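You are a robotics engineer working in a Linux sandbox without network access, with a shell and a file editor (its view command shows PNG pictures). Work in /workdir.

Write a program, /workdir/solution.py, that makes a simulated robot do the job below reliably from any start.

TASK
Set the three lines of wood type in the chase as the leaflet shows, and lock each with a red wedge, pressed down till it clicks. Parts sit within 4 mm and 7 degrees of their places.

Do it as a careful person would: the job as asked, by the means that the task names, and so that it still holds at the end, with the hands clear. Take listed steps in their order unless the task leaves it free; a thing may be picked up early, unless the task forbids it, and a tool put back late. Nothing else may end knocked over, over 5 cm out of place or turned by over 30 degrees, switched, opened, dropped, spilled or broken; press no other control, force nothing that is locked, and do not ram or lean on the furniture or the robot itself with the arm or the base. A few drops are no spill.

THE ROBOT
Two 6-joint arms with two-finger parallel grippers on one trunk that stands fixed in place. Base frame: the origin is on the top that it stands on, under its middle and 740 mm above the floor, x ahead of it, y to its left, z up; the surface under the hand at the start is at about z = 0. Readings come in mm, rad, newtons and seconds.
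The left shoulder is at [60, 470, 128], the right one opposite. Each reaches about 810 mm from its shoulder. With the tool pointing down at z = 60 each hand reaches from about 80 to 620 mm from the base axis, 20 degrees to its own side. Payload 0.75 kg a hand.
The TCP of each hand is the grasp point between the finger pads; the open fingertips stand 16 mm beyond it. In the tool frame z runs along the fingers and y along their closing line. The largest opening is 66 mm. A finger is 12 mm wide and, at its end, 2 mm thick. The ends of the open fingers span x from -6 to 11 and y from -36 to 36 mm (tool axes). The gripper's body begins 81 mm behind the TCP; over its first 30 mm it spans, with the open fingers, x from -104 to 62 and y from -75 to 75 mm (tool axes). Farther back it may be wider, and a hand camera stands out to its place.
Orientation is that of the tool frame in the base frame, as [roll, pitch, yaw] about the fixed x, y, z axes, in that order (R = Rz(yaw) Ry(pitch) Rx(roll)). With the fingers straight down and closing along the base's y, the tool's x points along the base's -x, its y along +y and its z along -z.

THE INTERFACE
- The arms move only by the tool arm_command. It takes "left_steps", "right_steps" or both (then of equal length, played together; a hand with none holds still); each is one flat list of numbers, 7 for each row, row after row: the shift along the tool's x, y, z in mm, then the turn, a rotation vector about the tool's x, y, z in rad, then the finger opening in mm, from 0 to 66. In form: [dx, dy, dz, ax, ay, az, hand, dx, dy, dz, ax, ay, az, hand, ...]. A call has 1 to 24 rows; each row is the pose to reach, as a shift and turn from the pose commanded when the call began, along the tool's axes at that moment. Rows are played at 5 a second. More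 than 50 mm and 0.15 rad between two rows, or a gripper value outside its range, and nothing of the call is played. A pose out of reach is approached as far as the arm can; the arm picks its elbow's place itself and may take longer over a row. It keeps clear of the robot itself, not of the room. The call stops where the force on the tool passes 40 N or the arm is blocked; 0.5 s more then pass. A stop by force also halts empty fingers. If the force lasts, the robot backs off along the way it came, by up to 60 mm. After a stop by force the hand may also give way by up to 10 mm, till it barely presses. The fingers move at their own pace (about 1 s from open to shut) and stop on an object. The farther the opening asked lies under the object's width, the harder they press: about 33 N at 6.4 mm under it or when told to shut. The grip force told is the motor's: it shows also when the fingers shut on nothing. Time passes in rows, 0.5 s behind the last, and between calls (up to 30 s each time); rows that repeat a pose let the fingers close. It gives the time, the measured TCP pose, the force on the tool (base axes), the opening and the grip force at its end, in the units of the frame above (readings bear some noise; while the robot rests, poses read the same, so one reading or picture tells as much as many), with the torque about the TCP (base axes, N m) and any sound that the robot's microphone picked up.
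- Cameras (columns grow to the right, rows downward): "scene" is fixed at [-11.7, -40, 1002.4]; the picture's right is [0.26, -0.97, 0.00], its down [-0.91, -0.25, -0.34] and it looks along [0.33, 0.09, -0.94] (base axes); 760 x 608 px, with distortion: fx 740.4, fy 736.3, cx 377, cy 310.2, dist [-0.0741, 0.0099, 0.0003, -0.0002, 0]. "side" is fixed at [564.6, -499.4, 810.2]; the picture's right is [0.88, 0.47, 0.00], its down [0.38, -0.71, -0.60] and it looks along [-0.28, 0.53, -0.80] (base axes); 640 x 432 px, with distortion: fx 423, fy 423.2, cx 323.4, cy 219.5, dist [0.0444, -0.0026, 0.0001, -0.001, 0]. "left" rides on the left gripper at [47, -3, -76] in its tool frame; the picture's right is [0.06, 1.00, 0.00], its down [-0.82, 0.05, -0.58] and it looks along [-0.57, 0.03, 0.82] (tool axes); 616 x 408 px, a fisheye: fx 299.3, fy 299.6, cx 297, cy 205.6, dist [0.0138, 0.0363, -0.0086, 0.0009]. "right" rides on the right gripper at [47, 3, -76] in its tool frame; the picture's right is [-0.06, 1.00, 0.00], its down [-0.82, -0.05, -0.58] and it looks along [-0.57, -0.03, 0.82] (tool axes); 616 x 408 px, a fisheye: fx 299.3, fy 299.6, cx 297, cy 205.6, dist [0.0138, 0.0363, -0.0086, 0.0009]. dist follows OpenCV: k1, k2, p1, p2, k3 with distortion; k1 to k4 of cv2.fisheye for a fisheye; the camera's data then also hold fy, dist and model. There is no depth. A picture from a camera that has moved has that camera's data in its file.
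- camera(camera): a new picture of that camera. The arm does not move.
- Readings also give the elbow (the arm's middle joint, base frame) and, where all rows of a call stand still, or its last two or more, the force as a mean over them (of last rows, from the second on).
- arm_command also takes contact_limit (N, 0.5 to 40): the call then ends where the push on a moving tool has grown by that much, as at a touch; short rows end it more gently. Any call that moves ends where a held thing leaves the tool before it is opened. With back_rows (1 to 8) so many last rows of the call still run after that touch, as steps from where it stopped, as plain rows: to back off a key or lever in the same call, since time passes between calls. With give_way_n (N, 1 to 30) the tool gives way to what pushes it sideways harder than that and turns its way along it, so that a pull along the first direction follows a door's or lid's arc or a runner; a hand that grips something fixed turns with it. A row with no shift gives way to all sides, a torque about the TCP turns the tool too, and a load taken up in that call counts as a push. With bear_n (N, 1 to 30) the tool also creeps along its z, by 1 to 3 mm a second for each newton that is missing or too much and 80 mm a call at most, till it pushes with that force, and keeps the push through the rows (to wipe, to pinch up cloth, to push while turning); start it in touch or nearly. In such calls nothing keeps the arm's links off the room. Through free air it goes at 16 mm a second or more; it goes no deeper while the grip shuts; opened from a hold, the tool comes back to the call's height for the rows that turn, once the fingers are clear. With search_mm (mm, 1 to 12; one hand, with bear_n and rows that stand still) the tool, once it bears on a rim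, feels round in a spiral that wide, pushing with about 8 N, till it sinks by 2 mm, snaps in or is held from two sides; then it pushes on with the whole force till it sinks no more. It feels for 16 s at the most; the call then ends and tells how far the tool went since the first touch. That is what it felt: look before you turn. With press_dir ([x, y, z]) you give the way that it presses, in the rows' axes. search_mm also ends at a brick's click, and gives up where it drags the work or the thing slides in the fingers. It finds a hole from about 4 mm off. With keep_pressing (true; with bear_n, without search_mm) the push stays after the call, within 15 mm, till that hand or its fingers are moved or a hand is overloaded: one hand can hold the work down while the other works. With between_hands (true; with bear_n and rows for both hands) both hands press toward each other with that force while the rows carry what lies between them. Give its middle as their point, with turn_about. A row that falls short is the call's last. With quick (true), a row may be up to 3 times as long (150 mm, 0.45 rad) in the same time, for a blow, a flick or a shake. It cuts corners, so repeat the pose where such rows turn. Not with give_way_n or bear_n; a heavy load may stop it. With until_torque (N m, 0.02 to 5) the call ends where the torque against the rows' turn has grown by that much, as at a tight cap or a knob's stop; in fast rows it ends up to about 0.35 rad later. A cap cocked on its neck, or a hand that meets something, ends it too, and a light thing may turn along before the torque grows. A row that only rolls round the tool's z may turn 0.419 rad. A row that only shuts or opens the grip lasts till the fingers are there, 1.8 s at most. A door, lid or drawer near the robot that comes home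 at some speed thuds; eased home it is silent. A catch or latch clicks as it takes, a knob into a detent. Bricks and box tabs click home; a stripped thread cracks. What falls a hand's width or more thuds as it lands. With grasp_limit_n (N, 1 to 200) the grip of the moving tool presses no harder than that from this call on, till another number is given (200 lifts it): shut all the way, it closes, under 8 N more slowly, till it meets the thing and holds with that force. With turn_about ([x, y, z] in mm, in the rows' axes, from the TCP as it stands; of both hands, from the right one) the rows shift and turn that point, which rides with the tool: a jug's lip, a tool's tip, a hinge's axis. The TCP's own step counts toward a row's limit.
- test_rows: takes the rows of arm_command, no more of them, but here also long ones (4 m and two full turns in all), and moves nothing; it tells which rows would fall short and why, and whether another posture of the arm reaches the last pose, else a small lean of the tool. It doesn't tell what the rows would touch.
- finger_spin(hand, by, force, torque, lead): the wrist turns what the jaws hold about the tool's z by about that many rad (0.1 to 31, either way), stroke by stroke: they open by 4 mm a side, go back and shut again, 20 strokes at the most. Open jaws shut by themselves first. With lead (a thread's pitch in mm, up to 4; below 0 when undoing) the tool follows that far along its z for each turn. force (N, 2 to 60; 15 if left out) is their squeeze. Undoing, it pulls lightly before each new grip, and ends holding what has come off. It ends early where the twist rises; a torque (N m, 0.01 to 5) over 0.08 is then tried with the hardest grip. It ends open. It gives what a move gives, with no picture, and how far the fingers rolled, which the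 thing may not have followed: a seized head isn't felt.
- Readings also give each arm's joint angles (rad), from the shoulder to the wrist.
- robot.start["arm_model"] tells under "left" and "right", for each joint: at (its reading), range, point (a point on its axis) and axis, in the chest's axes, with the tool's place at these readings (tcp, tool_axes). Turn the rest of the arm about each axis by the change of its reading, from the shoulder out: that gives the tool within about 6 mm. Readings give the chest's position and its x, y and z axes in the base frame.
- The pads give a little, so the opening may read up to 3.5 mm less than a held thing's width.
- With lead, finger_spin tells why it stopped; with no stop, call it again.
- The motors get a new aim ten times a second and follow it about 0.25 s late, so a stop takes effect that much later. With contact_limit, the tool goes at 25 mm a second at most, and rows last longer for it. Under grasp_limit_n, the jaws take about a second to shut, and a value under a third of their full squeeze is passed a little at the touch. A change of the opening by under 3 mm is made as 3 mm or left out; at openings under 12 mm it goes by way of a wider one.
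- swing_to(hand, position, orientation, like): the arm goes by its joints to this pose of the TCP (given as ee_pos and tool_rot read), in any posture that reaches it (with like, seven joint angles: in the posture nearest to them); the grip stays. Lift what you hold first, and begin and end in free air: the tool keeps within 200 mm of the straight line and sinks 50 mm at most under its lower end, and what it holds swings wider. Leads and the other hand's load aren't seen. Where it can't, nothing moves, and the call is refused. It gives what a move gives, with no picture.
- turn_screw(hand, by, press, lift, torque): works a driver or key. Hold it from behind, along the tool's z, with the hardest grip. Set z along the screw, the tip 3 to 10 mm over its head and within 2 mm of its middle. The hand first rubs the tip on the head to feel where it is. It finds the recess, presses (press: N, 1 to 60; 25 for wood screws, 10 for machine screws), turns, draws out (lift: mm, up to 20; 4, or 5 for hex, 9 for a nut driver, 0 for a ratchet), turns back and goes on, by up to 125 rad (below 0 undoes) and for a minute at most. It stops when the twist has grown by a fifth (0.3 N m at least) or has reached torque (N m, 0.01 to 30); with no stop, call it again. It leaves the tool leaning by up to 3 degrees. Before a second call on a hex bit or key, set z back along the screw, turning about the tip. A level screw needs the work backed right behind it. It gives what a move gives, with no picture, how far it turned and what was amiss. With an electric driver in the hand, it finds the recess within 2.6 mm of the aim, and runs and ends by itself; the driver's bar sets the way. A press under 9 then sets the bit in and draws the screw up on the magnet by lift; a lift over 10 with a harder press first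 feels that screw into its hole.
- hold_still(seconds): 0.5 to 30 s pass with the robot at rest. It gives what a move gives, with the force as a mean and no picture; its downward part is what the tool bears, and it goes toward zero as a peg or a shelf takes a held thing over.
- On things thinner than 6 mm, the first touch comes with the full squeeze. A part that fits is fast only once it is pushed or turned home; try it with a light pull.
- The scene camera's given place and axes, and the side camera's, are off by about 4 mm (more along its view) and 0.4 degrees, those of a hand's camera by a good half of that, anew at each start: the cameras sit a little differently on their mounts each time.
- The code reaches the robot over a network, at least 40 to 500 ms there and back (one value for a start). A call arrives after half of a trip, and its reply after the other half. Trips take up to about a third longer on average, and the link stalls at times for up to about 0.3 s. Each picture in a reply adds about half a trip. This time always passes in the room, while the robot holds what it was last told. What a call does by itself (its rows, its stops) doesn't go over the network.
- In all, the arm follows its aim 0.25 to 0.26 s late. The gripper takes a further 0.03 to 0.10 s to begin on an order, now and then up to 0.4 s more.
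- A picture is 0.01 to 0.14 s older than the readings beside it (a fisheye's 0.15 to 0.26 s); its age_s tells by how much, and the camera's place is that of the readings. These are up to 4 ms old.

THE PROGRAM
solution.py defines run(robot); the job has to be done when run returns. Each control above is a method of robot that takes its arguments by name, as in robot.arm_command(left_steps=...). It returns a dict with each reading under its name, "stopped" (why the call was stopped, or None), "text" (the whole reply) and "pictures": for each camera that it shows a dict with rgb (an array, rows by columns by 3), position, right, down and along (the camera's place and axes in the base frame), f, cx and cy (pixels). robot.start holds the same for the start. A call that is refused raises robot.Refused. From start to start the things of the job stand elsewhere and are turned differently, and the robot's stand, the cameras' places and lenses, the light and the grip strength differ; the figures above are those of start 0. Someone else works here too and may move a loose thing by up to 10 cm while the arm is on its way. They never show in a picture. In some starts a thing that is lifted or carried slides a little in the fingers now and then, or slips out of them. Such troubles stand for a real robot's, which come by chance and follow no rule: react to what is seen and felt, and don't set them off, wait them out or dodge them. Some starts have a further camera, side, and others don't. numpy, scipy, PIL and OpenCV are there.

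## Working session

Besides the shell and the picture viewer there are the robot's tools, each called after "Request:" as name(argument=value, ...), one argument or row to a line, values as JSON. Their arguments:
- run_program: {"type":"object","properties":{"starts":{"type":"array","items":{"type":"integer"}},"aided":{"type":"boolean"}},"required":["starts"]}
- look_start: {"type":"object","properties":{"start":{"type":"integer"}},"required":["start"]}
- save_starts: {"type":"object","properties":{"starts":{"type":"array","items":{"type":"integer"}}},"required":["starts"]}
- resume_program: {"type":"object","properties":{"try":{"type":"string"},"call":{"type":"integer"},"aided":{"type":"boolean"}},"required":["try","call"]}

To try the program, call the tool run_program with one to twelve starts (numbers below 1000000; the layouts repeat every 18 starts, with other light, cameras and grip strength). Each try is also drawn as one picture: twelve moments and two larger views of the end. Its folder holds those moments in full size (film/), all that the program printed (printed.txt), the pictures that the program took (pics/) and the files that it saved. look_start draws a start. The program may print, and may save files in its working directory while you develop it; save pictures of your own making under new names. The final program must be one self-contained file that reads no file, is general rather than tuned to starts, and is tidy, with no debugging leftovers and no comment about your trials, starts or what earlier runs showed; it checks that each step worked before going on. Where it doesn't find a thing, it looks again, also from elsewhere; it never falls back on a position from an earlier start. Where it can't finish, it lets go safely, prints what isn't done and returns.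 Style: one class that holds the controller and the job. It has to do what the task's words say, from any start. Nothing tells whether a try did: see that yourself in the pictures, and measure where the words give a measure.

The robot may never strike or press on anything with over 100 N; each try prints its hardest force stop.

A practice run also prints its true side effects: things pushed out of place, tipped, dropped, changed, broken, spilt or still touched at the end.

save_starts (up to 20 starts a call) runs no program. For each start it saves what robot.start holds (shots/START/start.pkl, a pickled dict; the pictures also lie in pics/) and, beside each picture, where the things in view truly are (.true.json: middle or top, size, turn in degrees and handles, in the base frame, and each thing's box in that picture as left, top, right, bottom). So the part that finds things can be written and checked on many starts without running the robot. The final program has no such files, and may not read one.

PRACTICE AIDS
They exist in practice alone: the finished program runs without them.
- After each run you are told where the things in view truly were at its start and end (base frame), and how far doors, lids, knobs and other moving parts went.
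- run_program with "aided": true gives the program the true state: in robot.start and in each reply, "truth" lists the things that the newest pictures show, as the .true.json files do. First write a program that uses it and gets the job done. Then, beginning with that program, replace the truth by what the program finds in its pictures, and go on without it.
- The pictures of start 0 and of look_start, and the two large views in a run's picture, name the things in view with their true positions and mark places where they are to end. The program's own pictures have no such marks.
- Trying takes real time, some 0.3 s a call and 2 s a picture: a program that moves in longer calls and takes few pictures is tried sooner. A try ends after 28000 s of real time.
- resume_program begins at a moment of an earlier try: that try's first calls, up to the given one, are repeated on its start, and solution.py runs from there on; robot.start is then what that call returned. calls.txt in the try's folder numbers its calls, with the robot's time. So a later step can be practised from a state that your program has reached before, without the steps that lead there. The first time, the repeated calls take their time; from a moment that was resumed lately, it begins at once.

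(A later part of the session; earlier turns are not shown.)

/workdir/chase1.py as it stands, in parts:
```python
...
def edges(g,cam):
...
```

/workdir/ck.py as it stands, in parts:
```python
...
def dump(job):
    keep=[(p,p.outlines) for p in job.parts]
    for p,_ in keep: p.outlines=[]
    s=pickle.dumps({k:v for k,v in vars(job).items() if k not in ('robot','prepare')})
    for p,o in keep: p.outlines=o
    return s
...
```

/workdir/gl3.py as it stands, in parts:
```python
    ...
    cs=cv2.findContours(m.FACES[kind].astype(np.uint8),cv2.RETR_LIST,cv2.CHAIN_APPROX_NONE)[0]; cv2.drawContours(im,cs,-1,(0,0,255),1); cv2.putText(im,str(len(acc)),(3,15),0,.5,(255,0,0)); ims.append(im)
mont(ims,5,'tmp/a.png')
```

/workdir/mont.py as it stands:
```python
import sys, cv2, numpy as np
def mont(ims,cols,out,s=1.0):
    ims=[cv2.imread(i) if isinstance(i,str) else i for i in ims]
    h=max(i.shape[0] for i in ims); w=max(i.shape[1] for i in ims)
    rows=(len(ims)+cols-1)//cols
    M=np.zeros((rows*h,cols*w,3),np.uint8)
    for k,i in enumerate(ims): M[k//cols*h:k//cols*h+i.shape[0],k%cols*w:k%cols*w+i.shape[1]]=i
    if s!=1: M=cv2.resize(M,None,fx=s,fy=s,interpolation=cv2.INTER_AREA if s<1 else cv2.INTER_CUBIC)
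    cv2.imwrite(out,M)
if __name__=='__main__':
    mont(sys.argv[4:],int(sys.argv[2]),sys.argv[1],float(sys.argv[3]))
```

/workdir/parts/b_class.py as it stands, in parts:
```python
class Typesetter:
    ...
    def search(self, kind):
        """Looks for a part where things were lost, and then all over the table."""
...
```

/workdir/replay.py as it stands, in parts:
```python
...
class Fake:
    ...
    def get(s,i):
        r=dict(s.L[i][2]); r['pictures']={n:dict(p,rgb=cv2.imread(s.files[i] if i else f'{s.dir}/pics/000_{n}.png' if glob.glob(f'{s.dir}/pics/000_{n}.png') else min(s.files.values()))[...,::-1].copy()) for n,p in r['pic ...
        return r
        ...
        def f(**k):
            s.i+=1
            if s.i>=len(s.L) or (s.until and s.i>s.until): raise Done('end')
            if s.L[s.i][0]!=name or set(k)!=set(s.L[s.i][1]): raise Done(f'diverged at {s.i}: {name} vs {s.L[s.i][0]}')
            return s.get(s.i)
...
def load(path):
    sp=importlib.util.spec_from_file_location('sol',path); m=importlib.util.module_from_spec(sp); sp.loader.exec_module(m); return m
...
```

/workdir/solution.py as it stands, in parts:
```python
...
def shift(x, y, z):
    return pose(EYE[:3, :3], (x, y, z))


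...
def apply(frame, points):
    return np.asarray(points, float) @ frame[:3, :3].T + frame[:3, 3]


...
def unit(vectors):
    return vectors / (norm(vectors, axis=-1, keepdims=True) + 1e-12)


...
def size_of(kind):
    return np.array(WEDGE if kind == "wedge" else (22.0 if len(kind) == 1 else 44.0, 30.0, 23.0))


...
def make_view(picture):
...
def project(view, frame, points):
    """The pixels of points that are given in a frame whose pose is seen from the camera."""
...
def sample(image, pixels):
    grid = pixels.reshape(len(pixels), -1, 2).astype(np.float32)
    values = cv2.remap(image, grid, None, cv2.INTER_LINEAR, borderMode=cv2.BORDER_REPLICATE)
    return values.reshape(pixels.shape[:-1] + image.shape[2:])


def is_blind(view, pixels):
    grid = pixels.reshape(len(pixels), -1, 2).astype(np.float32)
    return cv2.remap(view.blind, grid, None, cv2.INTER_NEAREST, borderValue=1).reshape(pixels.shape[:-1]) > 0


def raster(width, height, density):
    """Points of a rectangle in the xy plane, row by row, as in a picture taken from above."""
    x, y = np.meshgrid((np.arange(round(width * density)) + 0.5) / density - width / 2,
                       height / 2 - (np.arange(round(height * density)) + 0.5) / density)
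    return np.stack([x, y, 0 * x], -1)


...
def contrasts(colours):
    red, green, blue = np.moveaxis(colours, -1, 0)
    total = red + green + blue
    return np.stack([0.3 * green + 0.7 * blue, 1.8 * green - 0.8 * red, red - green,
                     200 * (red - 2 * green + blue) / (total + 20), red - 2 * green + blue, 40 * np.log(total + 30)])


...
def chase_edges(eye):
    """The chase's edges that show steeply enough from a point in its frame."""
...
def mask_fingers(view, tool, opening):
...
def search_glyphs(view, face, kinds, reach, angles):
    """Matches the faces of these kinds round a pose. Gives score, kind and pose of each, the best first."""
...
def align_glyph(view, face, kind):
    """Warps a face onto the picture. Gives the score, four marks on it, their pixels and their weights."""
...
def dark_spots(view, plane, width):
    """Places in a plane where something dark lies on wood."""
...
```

```bash
cd /workdir; cat gl.py; cat > ce.py <<'E'
"""chase edge support statistics on logged looks"""
import sys,pickle,numpy as np,glob,cv2
from numpy.linalg import inv,norm
from replay import Fake,load
from scipy.ndimage import gaussian_filter1d
m=load('/workdir/solution.py')
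def hidden(L,pts):
    res=np.zeros(len(pts),bool); ends=m.apply(L['chase'],pts)
    for p in L['parts']:
        back=inv(p['F']); start=back[:3,3]; rays=m.apply(back,ends)-start+1e-9; half=m.size_of(p['kind'])/2+(1,1,0)
        cuts=np.array([(-half-start)/rays,(half-start)/rays]); e,l=cuts.min(0).max(1),cuts.max(0).min(1); res|=(e<l)&(e<1)&(l>0)
    return res
def stats(view,L):
    frame=L['chase']; edges=m.chase_edges(inv(frame)[:3,3])
    if len(edges)<4: return None
    points, along, rising, contrast = edges[:, :3], edges[:, 3:6], edges[:, 6:9], edges[:, 9].astype(int)
    pixels = m.project(view, frame, points); tangents = m.unit(m.project(view, frame, points + along) - pixels)
    normals = tangents[:, ::-1] * (1, -1); normals *= np.sign(((m.project(view, frame, points + rising) - pixels) * normals).sum(1))[:, None]
    steps=np.arange(-5,5.1,.5); across = pixels[:, None] + steps[:, None] * normals[:, None]
    strips = across[:, None] + np.arange(-2, 3)[:, None, None] * tangents[:, None, None]
    sl=(2 * gaussian_filter1d(m.contrasts(m.sample(view.image, strips).mean(1)), 1.5, axis=2, order=1))[contrast,np.arange(len(edges))]
    best=sl[:,4:-4].argmax(1)+4; peak=sl[np.arange(len(sl)),best]; off=steps[best]
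    vis=~m.is_blind(view,across).any(1)&~hidden(L,points)
    return vis,peak,off,contrast
if __name__=='__main__':
  out=[]
  for fn in sorted(glob.glob('tmp/looks/*.pkl')):
    run=fn.split('/')[-1][:-4]; f=Fake(run)
    for L in pickle.load(open(fn,'rb')):
        v=m.make_view(f.get(L['n'])['pictures'][L['arm']]); m.mask_fingers(v,L['tool'],L['width'])
        s=stats(v,L)
        if s: out.append((run,L['n'],L['arm'],L['chase_seen'],norm(L['chase'][:3,3]),s))
  pickle.dump(out,open('tmp/ce.pkl','wb'))
E
python3 ce.py; python3 - <<'E'
import pickle,numpy as np
O=pickle.load(open('/workdir/tmp/ce.pkl','rb')); np.set_printoptions(precision=2,suppress=True,linewidth=200)
for T in (2.5,4,6):
    print('T',T)
    for run in sorted({o[0] for o in O}):
        for arm in (('left','right') if '131' in run else (None,)):
            sh=np.array([((s[1]>T)&(abs(s[2])<=1.2))[s[0]].mean() for r,n,a,seen,d,s in O if r==run and seen and s[0].sum()>=18 and arm in (None,a)])
            print('  ',run,arm,len(sh),np.percentile(sh,(0,3,10,50,100)))
for r,n,a,seen,d,s in O:
    if s[0].sum()>=18:
        sh=((s[1]>4)&(abs(s[2])<=1.2))[s[0]].mean()
        if sh<.72 and seen or (not seen and s[0].sum()>30): print(r,n,a,seen,round(d),s[0].sum(),round(sh,2))
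E
```

```text
"""glyph statistics on logged looks"""
import sys,pickle,numpy as np,cv2,itertools
from replay import Fake,load
from numpy.linalg import norm,inv
def looks(run,m,want):
    f=Fake(run)
    for L in pickle.load(open(f'tmp/looks/{run}.pkl','rb')):
        ps=[p for p in L['parts'] if want(L,p)]
        if ps:
            v=m.make_view(f.get(L['n'])['pictures'][L['arm']]); m.mask_fingers(v,L['tool'],L['width'])
            for p in ps: yield L,v,p
RUNS=['014_start%d'%s for s in (114,115,116,118,119,120)]
if __name__=='__main__':
    m=load('/workdir/solution.py'); np.set_printoptions(precision=2,suppress=True)
    for run in RUNS:
        S=[]
        for L,v,p in looks(run,m,lambda L,p:p['kind']!='wedge' and (p['held'] or (norm(p['F'][:3,3])<135 and abs(p['F'][0,3])<12))):
            face=p['F']@m.shift(0,0,m.FACE); cos=-m.unit(face[:3,3])@face[:3,2]
            pts=np.array(list(itertools.product((-1,0,1),(-1,0,1),(0,))))*(m.size_of(p['kind'])/2-4)
            blind=m.is_blind(v,m.project(v,face,pts)).sum()
            s,_,f=m.search_glyphs(v,face,(p['kind'],),6,(-.12,0,.12))[0]; a=m.align_glyph(v,f,p['kind'])
            S.append(a.score)
            if (not p['sighted'] or a.score<.85) and (p['held'] or not blind): print(run[-3:],L['n'],p['kind'],'held' if p['held'] else 'chase' if p['inchase'] else 'loose',p['sighted'],'cos %.2f blind %d search %.2f align %.2f'%(cos,blind,s,a.score))
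        print(run,len(S),np.percentile(S,(10,50,90)))
T 2.5
   014_start114 None 88 [0.32 0.65 0.76 0.92 1.  ]
   014_start115 None 72 [0.61 0.69 0.75 0.91 1.  ]
   014_start116 None 81 [0.38 0.45 0.68 0.86 1.  ]
   014_start118 None 85 [0.5  0.62 0.71 0.92 1.  ]
   014_start119 None 99 [0.53 0.68 0.75 0.93 1.  ]
   014_start120 None 92 [0.61 0.68 0.75 0.89 1.  ]
   015_start117 None 69 [0.59 0.63 0.69 0.84 1.  ]
   015_start121 None 81 [0.42 0.5  0.57 0.88 1.  ]
   015_start122 None 56 [0.32 0.47 0.79 0.99 1.  ]
   015_start124 None 44 [0.79 0.81 0.86 0.97 1.  ]
   015_start131 left 15 [0.33 0.33 0.35 0.89 1.  ]
   015_start131 right 36 [0.72 0.8  0.81 0.92 1.  ]
T 4
   014_start114 None 88 [0.31 0.65 0.75 0.9  1.  ]
   014_start115 None 72 [0.59 0.65 0.71 0.89 1.  ]
   014_start116 None 81 [0.36 0.42 0.6  0.83 1.  ]
   014_start118 None 85 [0.5  0.62 0.67 0.91 1.  ]
   014_start119 None 99 [0.47 0.64 0.71 0.93 1.  ]
   014_start120 None 92 [0.53 0.62 0.72 0.89 1.  ]
   015_start117 None 69 [0.55 0.6  0.68 0.82 1.  ]
   015_start121 None 81 [0.4  0.46 0.57 0.87 1.  ]
   015_start122 None 56 [0.26 0.32 0.79 0.98 1.  ]
   015_start124 None 44 [0.79 0.8  0.83 0.95 1.  ]
   015_start131 left 15 [0.31 0.32 0.34 0.89 1.  ]
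   015_start131 right 36 [0.62 0.76 0.78 0.91 1.  ]
T 6
   014_start114 None 88 [0.3  0.58 0.67 0.88 1.  ]
   014_start115 None 72 [0.57 0.62 0.66 0.86 1.  ]
   014_start116 None 81 [0.32 0.36 0.52 0.82 1.  ]
   014_start118 None 85 [0.37 0.52 0.62 0.88 1.  ]
   014_start119 None 99 [0.34 0.54 0.69 0.9  1.  ]
   014_start120 None 92 [0.43 0.55 0.68 0.85 1.  ]
   015_start117 None 69 [0.37 0.46 0.57 0.79 1.  ]
   015_start121 None 81 [0.35 0.39 0.54 0.81 0.99]
   015_start122 None 56 [0.14 0.23 0.76 0.97 1.  ]
   015_start124 None 44 [0.68 0.75 0.79 0.92 1.  ]
   015_start131 left 15 [0.3  0.3  0.31 0.89 0.98]
   015_start131 right 36 [0.48 0.72 0.75 0.88 1.  ]
014_start114 20 right False 326 181 0.25
014_start114 47 left True 161 166 0.31
014_start114 68 left True 396 106 0.63
014_start114 286 left False 250 37 0.68
014_start114 293 left False 150 79 0.47
014_start114 363 left False 256 43 0.35
014_start114 364 left False 256 43 0.35
014_start114 370 left False 251 33 0.33
014_start114 373 left False 214 36 0.53
014_start114 379 left False 148 40 0.35
014_start114 381 left False 133 40 0.18
014_start114 388 left False 138 39 0.38
014_start114 418 left True 156 58 0.69
014_start114 420 left True 140 52 0.67
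014_start114 427 left True 146 55 0.65
014_start114 435 left True 145 31 0.61
014_start114 437 left True 128 33 0.7
014_start115 57 left False 323 65 0.68
014_start115 139 left True 197 77 0.69
014_start115 143 left False 231 43 0.28
014_start115 198 left True 225 67 0.6
014_start115 259 right True 181 78 0.65
014_start115 315 left True 162 65 0.71
014_start115 317 left True 146 59 0.71
014_start115 324 left True 153 53 0.66
014_start115 343 left True 262 54 0.59
014_start115 358 left True 207 92 0.7
014_start115 365 right False 225 86 0.45
014_start115 372 left False 316 38 0.68
014_start116 277 right True 151 71 0.7
014_start116 286 right True 165 88 0.7
014_start116 296 right True 150 76 0.68
014_start116 303 right True 160 93 0.7
014_start116 312 left True 158 60 0.62
014_start116 314 left True 142 59 0.58
014_start116 321 left True 153 70 0.67
014_start116 331 right True 157 49 0.45
014_start116 333 right True 139 43 0.44
014_start116 340 right True 150 47 0.38
014_start116 342 right False 258 55 0.36
014_start116 346 right True 166 75 0.71
014_start116 348 right True 154 70 0.7
014_start116 355 right True 157 60 0.65
014_start116 362 right True 164 39 0.36
014_start116 364 right False 147 42 0.31
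014_start116 371 right True 156 44 0.41
014_start116 375 right True 201 108 0.44
014_start116 397 right False 273 39 0.51
014_start116 401 right True 188 67 0.7
014_start116 403 right True 184 67 0.6
014_start116 427 left False 260 39 0.28
014_start116 433 left True 256 38 0.58
014_start116 479 left True 178 46 0.63
014_start116 483 left False 198 71 0.32
014_start118 31 right False 470 38 0.58
014_start118 33 right True 489 39 0.72
014_start118 46 left False 165 167 0.59
014_start118 65 left False 431 33 0.7
014_start118 67 left False 435 59 0.68
014_start118 261 right True 172 94 0.66
014_start118 263 right True 157 85 0.71
014_start118 279 right True 164 91 0.62
014_start118 281 right True 151 86 0.5
014_start118 289 right True 167 112 0.62
014_start118 292 right True 141 35 0.63
014_start118 298 right True 121 34 0.62
014_start118 333 right True 149 33 0.7
014_start118 335 right True 135 49 0.51
014_start118 379 right True 140 27 0.63
014_start118 382 right True 193 75 0.65
014_start119 29 right False 440 37 0.7
014_start119 65 left True 460 55 0.69
014_start119 67 left True 478 59 0.71
014_start119 250 right True 251 30 0.7
014_start119 359 left True 340 97 0.69
014_start119 367 left True 156 59 0.68
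014_start119 379 left False 242 48 0.44
014_start119 384 left True 146 38 0.47
014_start119 386 left True 128 38 0.53
014_start119 393 left True 142 53 0.62
014_start119 418 right False 224 91 0.49
014_start119 462 right True 201 35 0.66
014_start119 464 right False 250 43 0.21
014_start119 516 right True 168 63 0.71
014_start119 569 left True 201 80 0.64
014_start119 576 right False 223 79 0.49
014_start120 35 right False 502 41 0.61
014_start120 73 left False 246 63 0.67
014_start120 329 right True 154 53 0.62
014_start120 331 right True 136 49 0.59
014_start120 346 left True 151 46 0.72
014_start120 347 left True 151 46 0.72
014_start120 350 left False 234 41 0.27
014_start120 351 left False 234 41 0.22
014_start120 357 left False 229 38 0.24
014_start120 367 left True 142 50 0.62
014_start120 396 right False 270 43 0.3
014_start120 412 right True 139 28 0.71
014_start120 426 right True 143 28 0.71
014_start120 433 right True 200 65 0.62
014_start120 503 right True 175 67 0.69
014_start120 505 right True 172 68 0.69
014_start120 515 right False 171 65 0.48
014_start120 564 left False 202 65 0.4
014_start120 567 left True 205 49 0.53
015_start117 156 left True 158 99 0.7
015_start117 256 left True 159 84 0.55
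015_start117 263 left True 167 104 0.69
015_start117 273 right True 150 41 0.63
015_start117 275 right True 135 38 0.63
015_start117 282 right True 146 42 0.64
015_start117 298 left True 171 85 0.68
015_start117 336 left True 161 46 0.59
015_start117 338 left False 147 46 0.59
015_start117 345 left True 153 43 0.65
015_start117 357 left True 154 74 0.72
015_start117 368 left False 233 35 0.0
015_start117 376 left True 173 36 0.69
015_start117 391 left True 205 74 0.59
015_start121 34 right False 490 41 0.51
015_start121 66 left False 417 71 0.61
015_start121 68 left True 424 92 0.7
015_start121 212 right True 262 27 0.7
015_start121 254 right False 130 39 0.41
015_start121 256 right False 115 40 0.25
015_start121 263 right True 127 33 0.48
015_start121 271 right True 140 38 0.45
015_start121 273 right False 122 40 0.28
015_start121 280 right False 135 34 0.47
015_start121 288 right True 146 40 0.4
015_start121 290 right False 130 36 0.33
015_start121 297 right True 136 37 0.49
015_start121 305 right True 153 42 0.57
015_start121 307 right True 138 39 0.54
015_start121 314 right True 147 41 0.56
015_start121 338 right True 176 75 0.56
015_start121 340 right False 164 69 0.46
015_start121 348 right True 169 68 0.57
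015_start121 350 right True 197 95 0.43
015_start121 356 right False 235 48 0.25
015_start121 358 right False 297 43 0.56
015_start121 381 right True 183 69 0.7
015_start121 383 right True 179 67 0.69
015_start121 400 right True 179 66 0.65
015_start121 409 right True 178 68 0.69
015_start121 414 left False 242 38 0.05
015_start121 427 left True 269 27 0.63
015_start121 454 left True 170 52 0.69
015_start121 458 left False 238 47 0.28
015_start121 499 left True 172 52 0.69
015_start121 503 left False 196 70 0.29
015_start121 506 left True 196 51 0.59
015_start122 10 right True 164 148 0.26
015_start122 23 right False 273 54 0.37
015_start122 33 right True 409 77 0.7
015_start122 111 right False 271 45 0.13
015_start122 116 right False 150 101 0.0
015_start122 132 right False 230 75 0.24
015_start122 282 right True 250 38 0.26
015_start122 284 right True 244 42 0.36
015_start122 289 right False 169 82 0.0
015_start124 35 right False 481 43 0.56
015_start124 68 left False 424 39 0.54
015_start124 228 right False 338 70 0.57
015_start124 236 right False 482 60 0.55
015_start131 46 left True 166 139 0.37
015_start131 52 left False 170 164 0.07
015_start131 151 left True 161 30 0.67
015_start131 157 left True 168 35 0.54
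015_start131 165 right False 154 42 0.29
015_start131 167 right False 150 46 0.5
015_start131 169 right False 261 51 0.39
015_start131 215 left True 149 76 0.33
015_start131 217 left True 134 70 0.31
015_start131 224 left True 150 82 0.37
015_start131 229 right True 148 58 0.62
```

```bash
cd /workdir; cat > ce2.py <<'E'
import sys
from ce import *
from mont import mont
ims=[]
for a in sys.argv[1:]:
    s,n=a.split(':'); run=glob.glob(f'tmp/looks/*start{s}.pkl')[-1].split('/')[-1][:-4]; f=Fake(run)
    L=[L for L in pickle.load(open(f'tmp/looks/{run}.pkl','rb')) if L['n']==int(n)][0]
    v=m.make_view(f.get(L['n'])['pictures'][L['arm']]); m.mask_fingers(v,L['tool'],L['width'])
    vis,peak,off,c=stats(v,L); E=m.chase_edges(inv(L['chase'])[:3,3]); im=cv2.resize(v.image[...,::-1].astype(np.uint8),None,fx=1.5,fy=1.5)
    for q,a_,p,o in zip(m.project(v,L['chase'],E[:,:3])*1.5+.25,vis,peak,off):
        if a_: cv2.circle(im,tuple(q.round().astype(int)),2,(0,255,0) if p>4 and abs(o)<=1.2 else (0,0,255) if p>4 else (255,0,255),-1)
    im=im[:420,160:760].copy(); cv2.putText(im,a,(5,20),0,.7,(0,255,255),2); ims.append(im)
mont(ims,3,'tmp/a.png')
E
python3 ce2.py 121:263 121:288 121:350 116:340 116:375 119:384
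```

```text
(no output)
```

View /workdir/tmp/a.png

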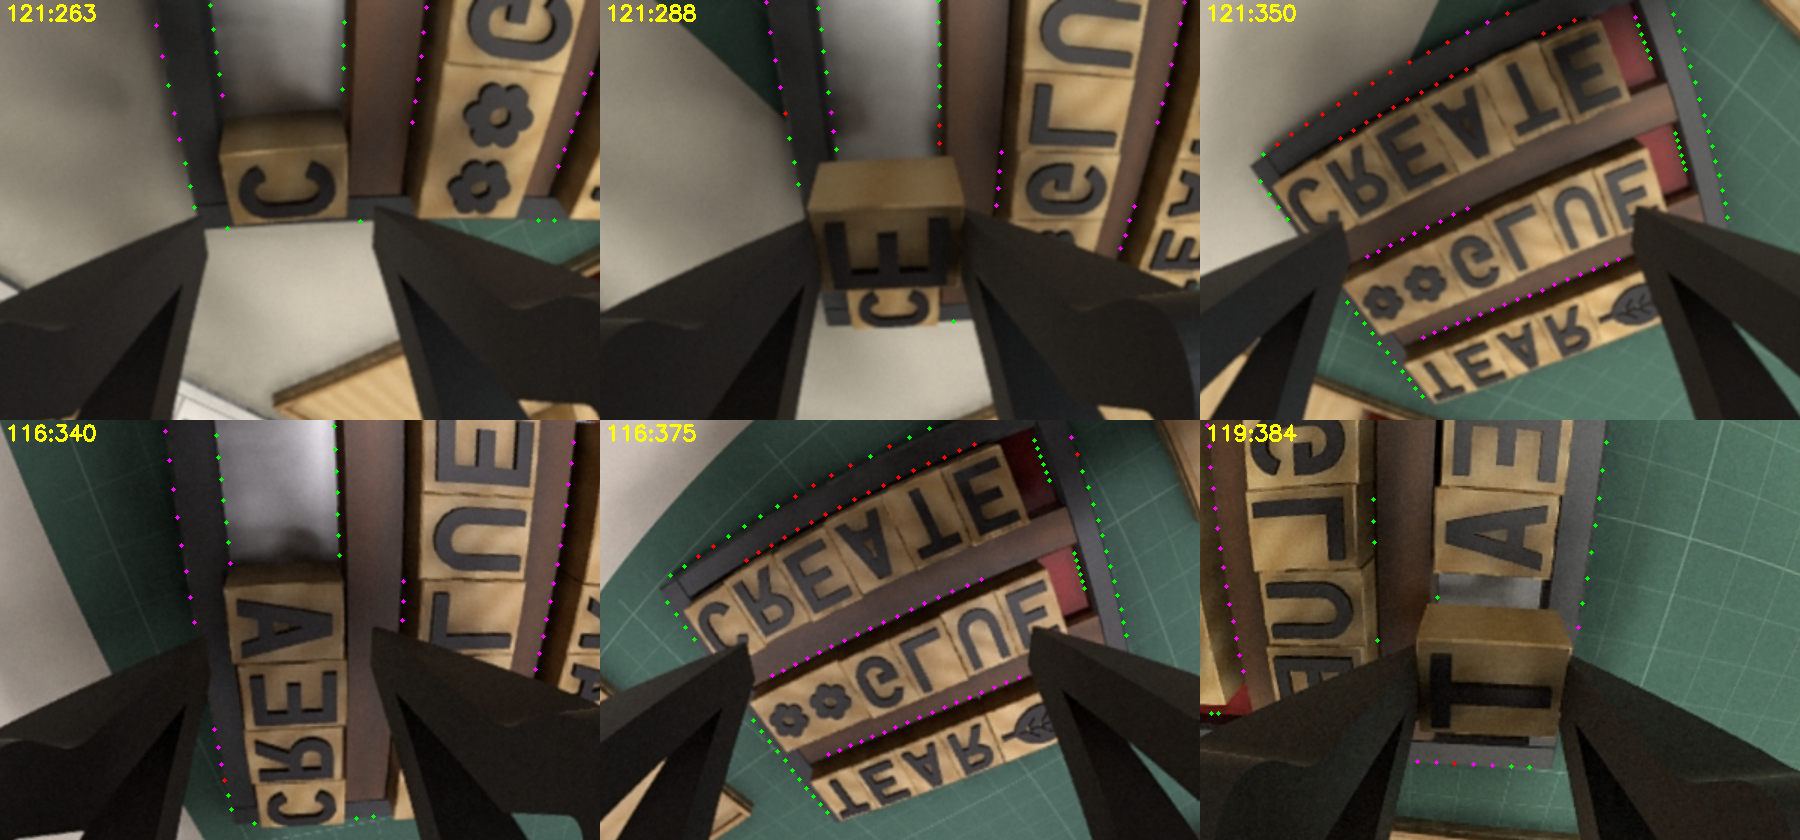

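```bash
cd /workdir; cat > lm.py <<'E'
import sys,pickle,numpy as np,glob,cv2
from numpy.linalg import inv,norm
from replay import Fake,load
m=load('/workdir/solution.py'); np.set_printoptions(precision=2,suppress=True,linewidth=200)
run='015_start124'; f=Fake(run); target=np.array([294,282,28.])
for L in pickle.load(open(f'tmp/looks/{run}.pkl','rb')):
    eye=L['eye']
    if L['arm']!='left' or norm(eye[:3,3]-target)>300: continue
    v=m.make_view(f.get(L['n'])['pictures'][L['arm']]); m.mask_fingers(v,L['tool'],L['width'])
    plane=m.shift(eye[0,3],eye[1,3],27.75); sp=m.apply(plane,m.dark_spots(v,inv(eye)@plane,2.8*(eye[2,3]-plane[2,3])))
    for s in sp:
        if norm(s-target)<25:
            face=inv(eye)@m.shift(*s); ms=m.search_glyphs(v,face,m.GLYPHS,8,np.arange(36)*np.pi/18)[:3]
            print(L['n'],s,'steep',round(m.unit(eye[:3,3]-s)[2],2),[(k,round(sc,2),round(m.align_glyph(v,F,k).score,2),(eye@F)[:2,3]) for sc,k,F in ms])
    print(L['n'],'px',m.project(v,inv(eye),target),len(sp))
E
python3 lm.py
```

```text
42 px [ 435.88 -250.23] 13
44 px [634.21  27.05] 22
49 px [ 293.49 -306.67] 5
51 px [-64.16  62.83] 6
56 [292.12 299.17  27.75] steep 0.82 [('L', 0.7, np.float64(0.62), array([298.12, 293.17])), ('leaf', 0.66, 0.0, array([288.19, 294.22])), ('F', 0.61, 0.0, array([299.47, 296.53]))]
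56 [294.12 263.17  27.75] steep 0.87 [('A', 0.72, 0.0, array([292.07, 257.11])), ('T', 0.71, 0.0, array([294.81, 259.23])), ('L', 0.7, 0.0, array([288.68, 265.26]))]
56 px [473.81  64.  ] 23
58 px [453.95 -34.95] 46
60 px [493.68 -58.2 ] 34
62 px [ 551.69 -170.37] 37
64 px [ 325.02 -217.34] 52
66 px [181.08 -98.39] 22
68 [303.53 292.67  27.75] steep 0.95 [('T', 0.79, 0.0, array([296.53, 286.67])), ('L', 0.64, np.float64(0.85), array([296.53, 292.67])), ('F', 0.61, 0.0, array([300.53, 286.67]))]
68 px [179.48   7.54] 29
70 [294.02 294.85  27.75] steep 0.92 [('T', 0.77, 0.0, array([297.02, 286.85])), ('F', 0.68, 0.0, array([301.02, 286.85])), ('A', 0.64, 0.0, array([289.96, 300.65]))]
70 px [185.58 107.64] 21
72 [290.94 294.67  27.75] steep 0.8 [('T', 0.73, 0.0, array([297.94, 286.67])), ('A', 0.67, 0.0, array([284.74, 299.83])), ('L', 0.65, np.float64(0.37), array([297.94, 291.67]))]
72 px [245.06 216.36] 23
115 [304.39 284.    27.75] steep 0.62 [('L', 0.91, np.float64(0.96), array([296.86, 280.64])), ('T', 0.81, 0.0, array([296.39, 286.  ])), ('C', 0.68, np.float64(0.67), array([298.77, 280.93]))]
115 px [ 15.73 143.71] 9
120 px [ 385.22 -299.01] 5
122 px [ 382.7  -299.45] 6
130 px [ 377.63 -300.28] 8
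154 [288.87 300.83  27.75] steep 0.79 [('L', 0.65, 0.0, array([297.61, 297.3 ])), ('F', 0.62, 0.0, array([295.87, 292.83])), ('P', 0.59, np.float64(0.51), array([284.59, 306.73]))]
154 px [ 93.29 152.95] 7
159 px [ 391.87 -297.8 ] 10
161 px [ 401.16 -295.96] 9
168 px [ 389.76 -298.2 ] 10
191 [309.16 296.36  27.75] steep 0.83 [('L', 0.83, np.float64(0.78), array([313.15, 290.97])), ('T', 0.61, 0.0, array([311.13, 296.71])), ('A', 0.59, 0.0, array([310.35, 298.92]))]
191 px [525.43 -14.81] 5
197 px [ 476.48 -274.15] 10
199 px [ 475.06 -274.68] 8
206 px [ 467.48 -277.42] 10
```

```bash
cd /workdir; python3 - <<'E'
import re,glob,numpy as np
for d in sorted(glob.glob('runs/01[45]*')):
    out=[]
    for l in open(d+'/dev.txt'):
        k=re.search(r"'hand', array\(\[(.*)\]\)",l)
        if k:
            v=np.array([float(x) for x in k.group(1).split(',')])
            if abs(v[:3]).max()>3 or abs(v[3:]).max()>5: out.append((l.split()[0],v.round(1).tolist()))
    print(d,sum('slipped' in l for l in open(d+'/dev.txt')),out)
E
grep -h "XX" runs/01[45]*/dev.txt | cut -d' ' -f7- | sed 's/the [A-Za-z]* /the X /' | sort | uniq -c | sort -rn | cut -c1-150
```

```text
runs/014_start114 0 [('[538', [1.9, 0.0, -1.2, -0.0, -8.5, -0.0]), ('[596', [1.8, 0.0, -1.2, -0.0, -7.1, 0.0])]
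runs/014_start115 0 [('[423', [2.0, -0.0, -1.1, 0.0, -7.9, 0.1])]
runs/014_start116 0 [('[427', [1.9, -0.0, -1.2, -0.0, -8.9, 0.0])]
runs/014_start118 0 [('[402', [2.3, -0.0, -1.5, -0.0, -11.0, -0.0])]
runs/014_start119 0 [('[433', [1.6, 0.0, -1.2, -0.0, -7.7, -0.1]), ('[487', [1.4, 0.0, -1.4, -0.1, -9.7, 0.0]), ('[542', [1.8, 0.0, -1.2, -0.0, -7.3, 0.0])]
runs/014_start120 0 [('[449', [3.0, 0.0, -1.2, -0.1, -9.2, 0.4])]
runs/015_start117 0 [('[445', [2.1, -0.0, -1.3, -0.0, -8.6, -0.1])]
runs/015_start121 0 [('[427', [1.7, 0.0, -1.2, -0.0, -7.5, -0.0]), ('[471', [2.2, -0.0, -0.9, -0.0, -7.6, -0.0])]
runs/015_start122 0 [('[468', [2.0, -0.0, -0.5, 0.0, -8.4, -0.0])]
runs/015_start123 0 []
runs/015_start124 0 []
runs/015_start125 0 [('[515', [1.3, 0.0, -1.4, -0.0, -8.3, 0.1])]
runs/015_start126 0 [('[376', [1.3, -0.8, -3.1, 0.3, 0.5, 0.2]), ('[481', [1.8, 0.0, -1.4, 0.0, -9.8, -0.1])]
runs/015_start127 0 [('[422', [0.5, 0.1, 2.5, -0.1, -5.5, -0.0]), ('[483', [1.8, -0.0, -1.5, 0.0, -9.0, 0.0])]
runs/015_start130 0 [('[395', [2.0, -0.0, -1.1, -0.0, -9.3, 0.1]), ('[438', [1.8, -0.0, -1.4, -0.0, -9.1, -0.0])]
runs/015_start131 0 []
     17 pick the X is not where it was
     16 swing the X arm was held up: stopped in row 10 (right hand): the arm was blocked (upper arm on something outside); the commanded pose is now t
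     14 advance no G was found
     11 advance no wedge was found
      7 insert the X sits askew in the fingers
      5 inspect a wedge could not be made out
      4 advance the X did not come to sit in its place
      1 lower the X hand met something on its way down
```

```bash
cd /workdir; cat > lf.py <<'E'
import pickle,numpy as np,cv2,glob
from numpy.linalg import inv
from replay import load,Fake
from mont import mont
m=load('/workdir/solution.py'); ims=[]
for d in sorted(glob.glob('runs/01[345]*')):
    f=Fake(d.split('/')[-1]); n=[i for i,l in enumerate(f.L) if l[0]=='camera' and l[1]['camera']=='scene'][0]
    v=m.make_view(f.get(n)['pictures']['scene'])
    g=m.raster(960,400,.4); y=-g[...,0]; z=g[...,1]+120
    P=np.stack([np.where(z>0,512+.72*z,512+z),y,np.maximum(z,0)],-1)
    im=m.sample(v.image,m.project(v,inv(v.stated),P))[...,::-1].astype(np.uint8).copy()
    cv2.line(im,(0,128),(384,128),(0,255,255),1)
    for k in range(-4,5): cv2.line(im,(192+40*k,124),(192+40*k,132),(0,0,255),1)
    cv2.putText(im,d[-3:],(5,15),0,.5,(0,0,255),2); ims.append(im)
mont(ims,4,'tmp/a.png')
E
python3 lf.py
```

```text
(no output)
```

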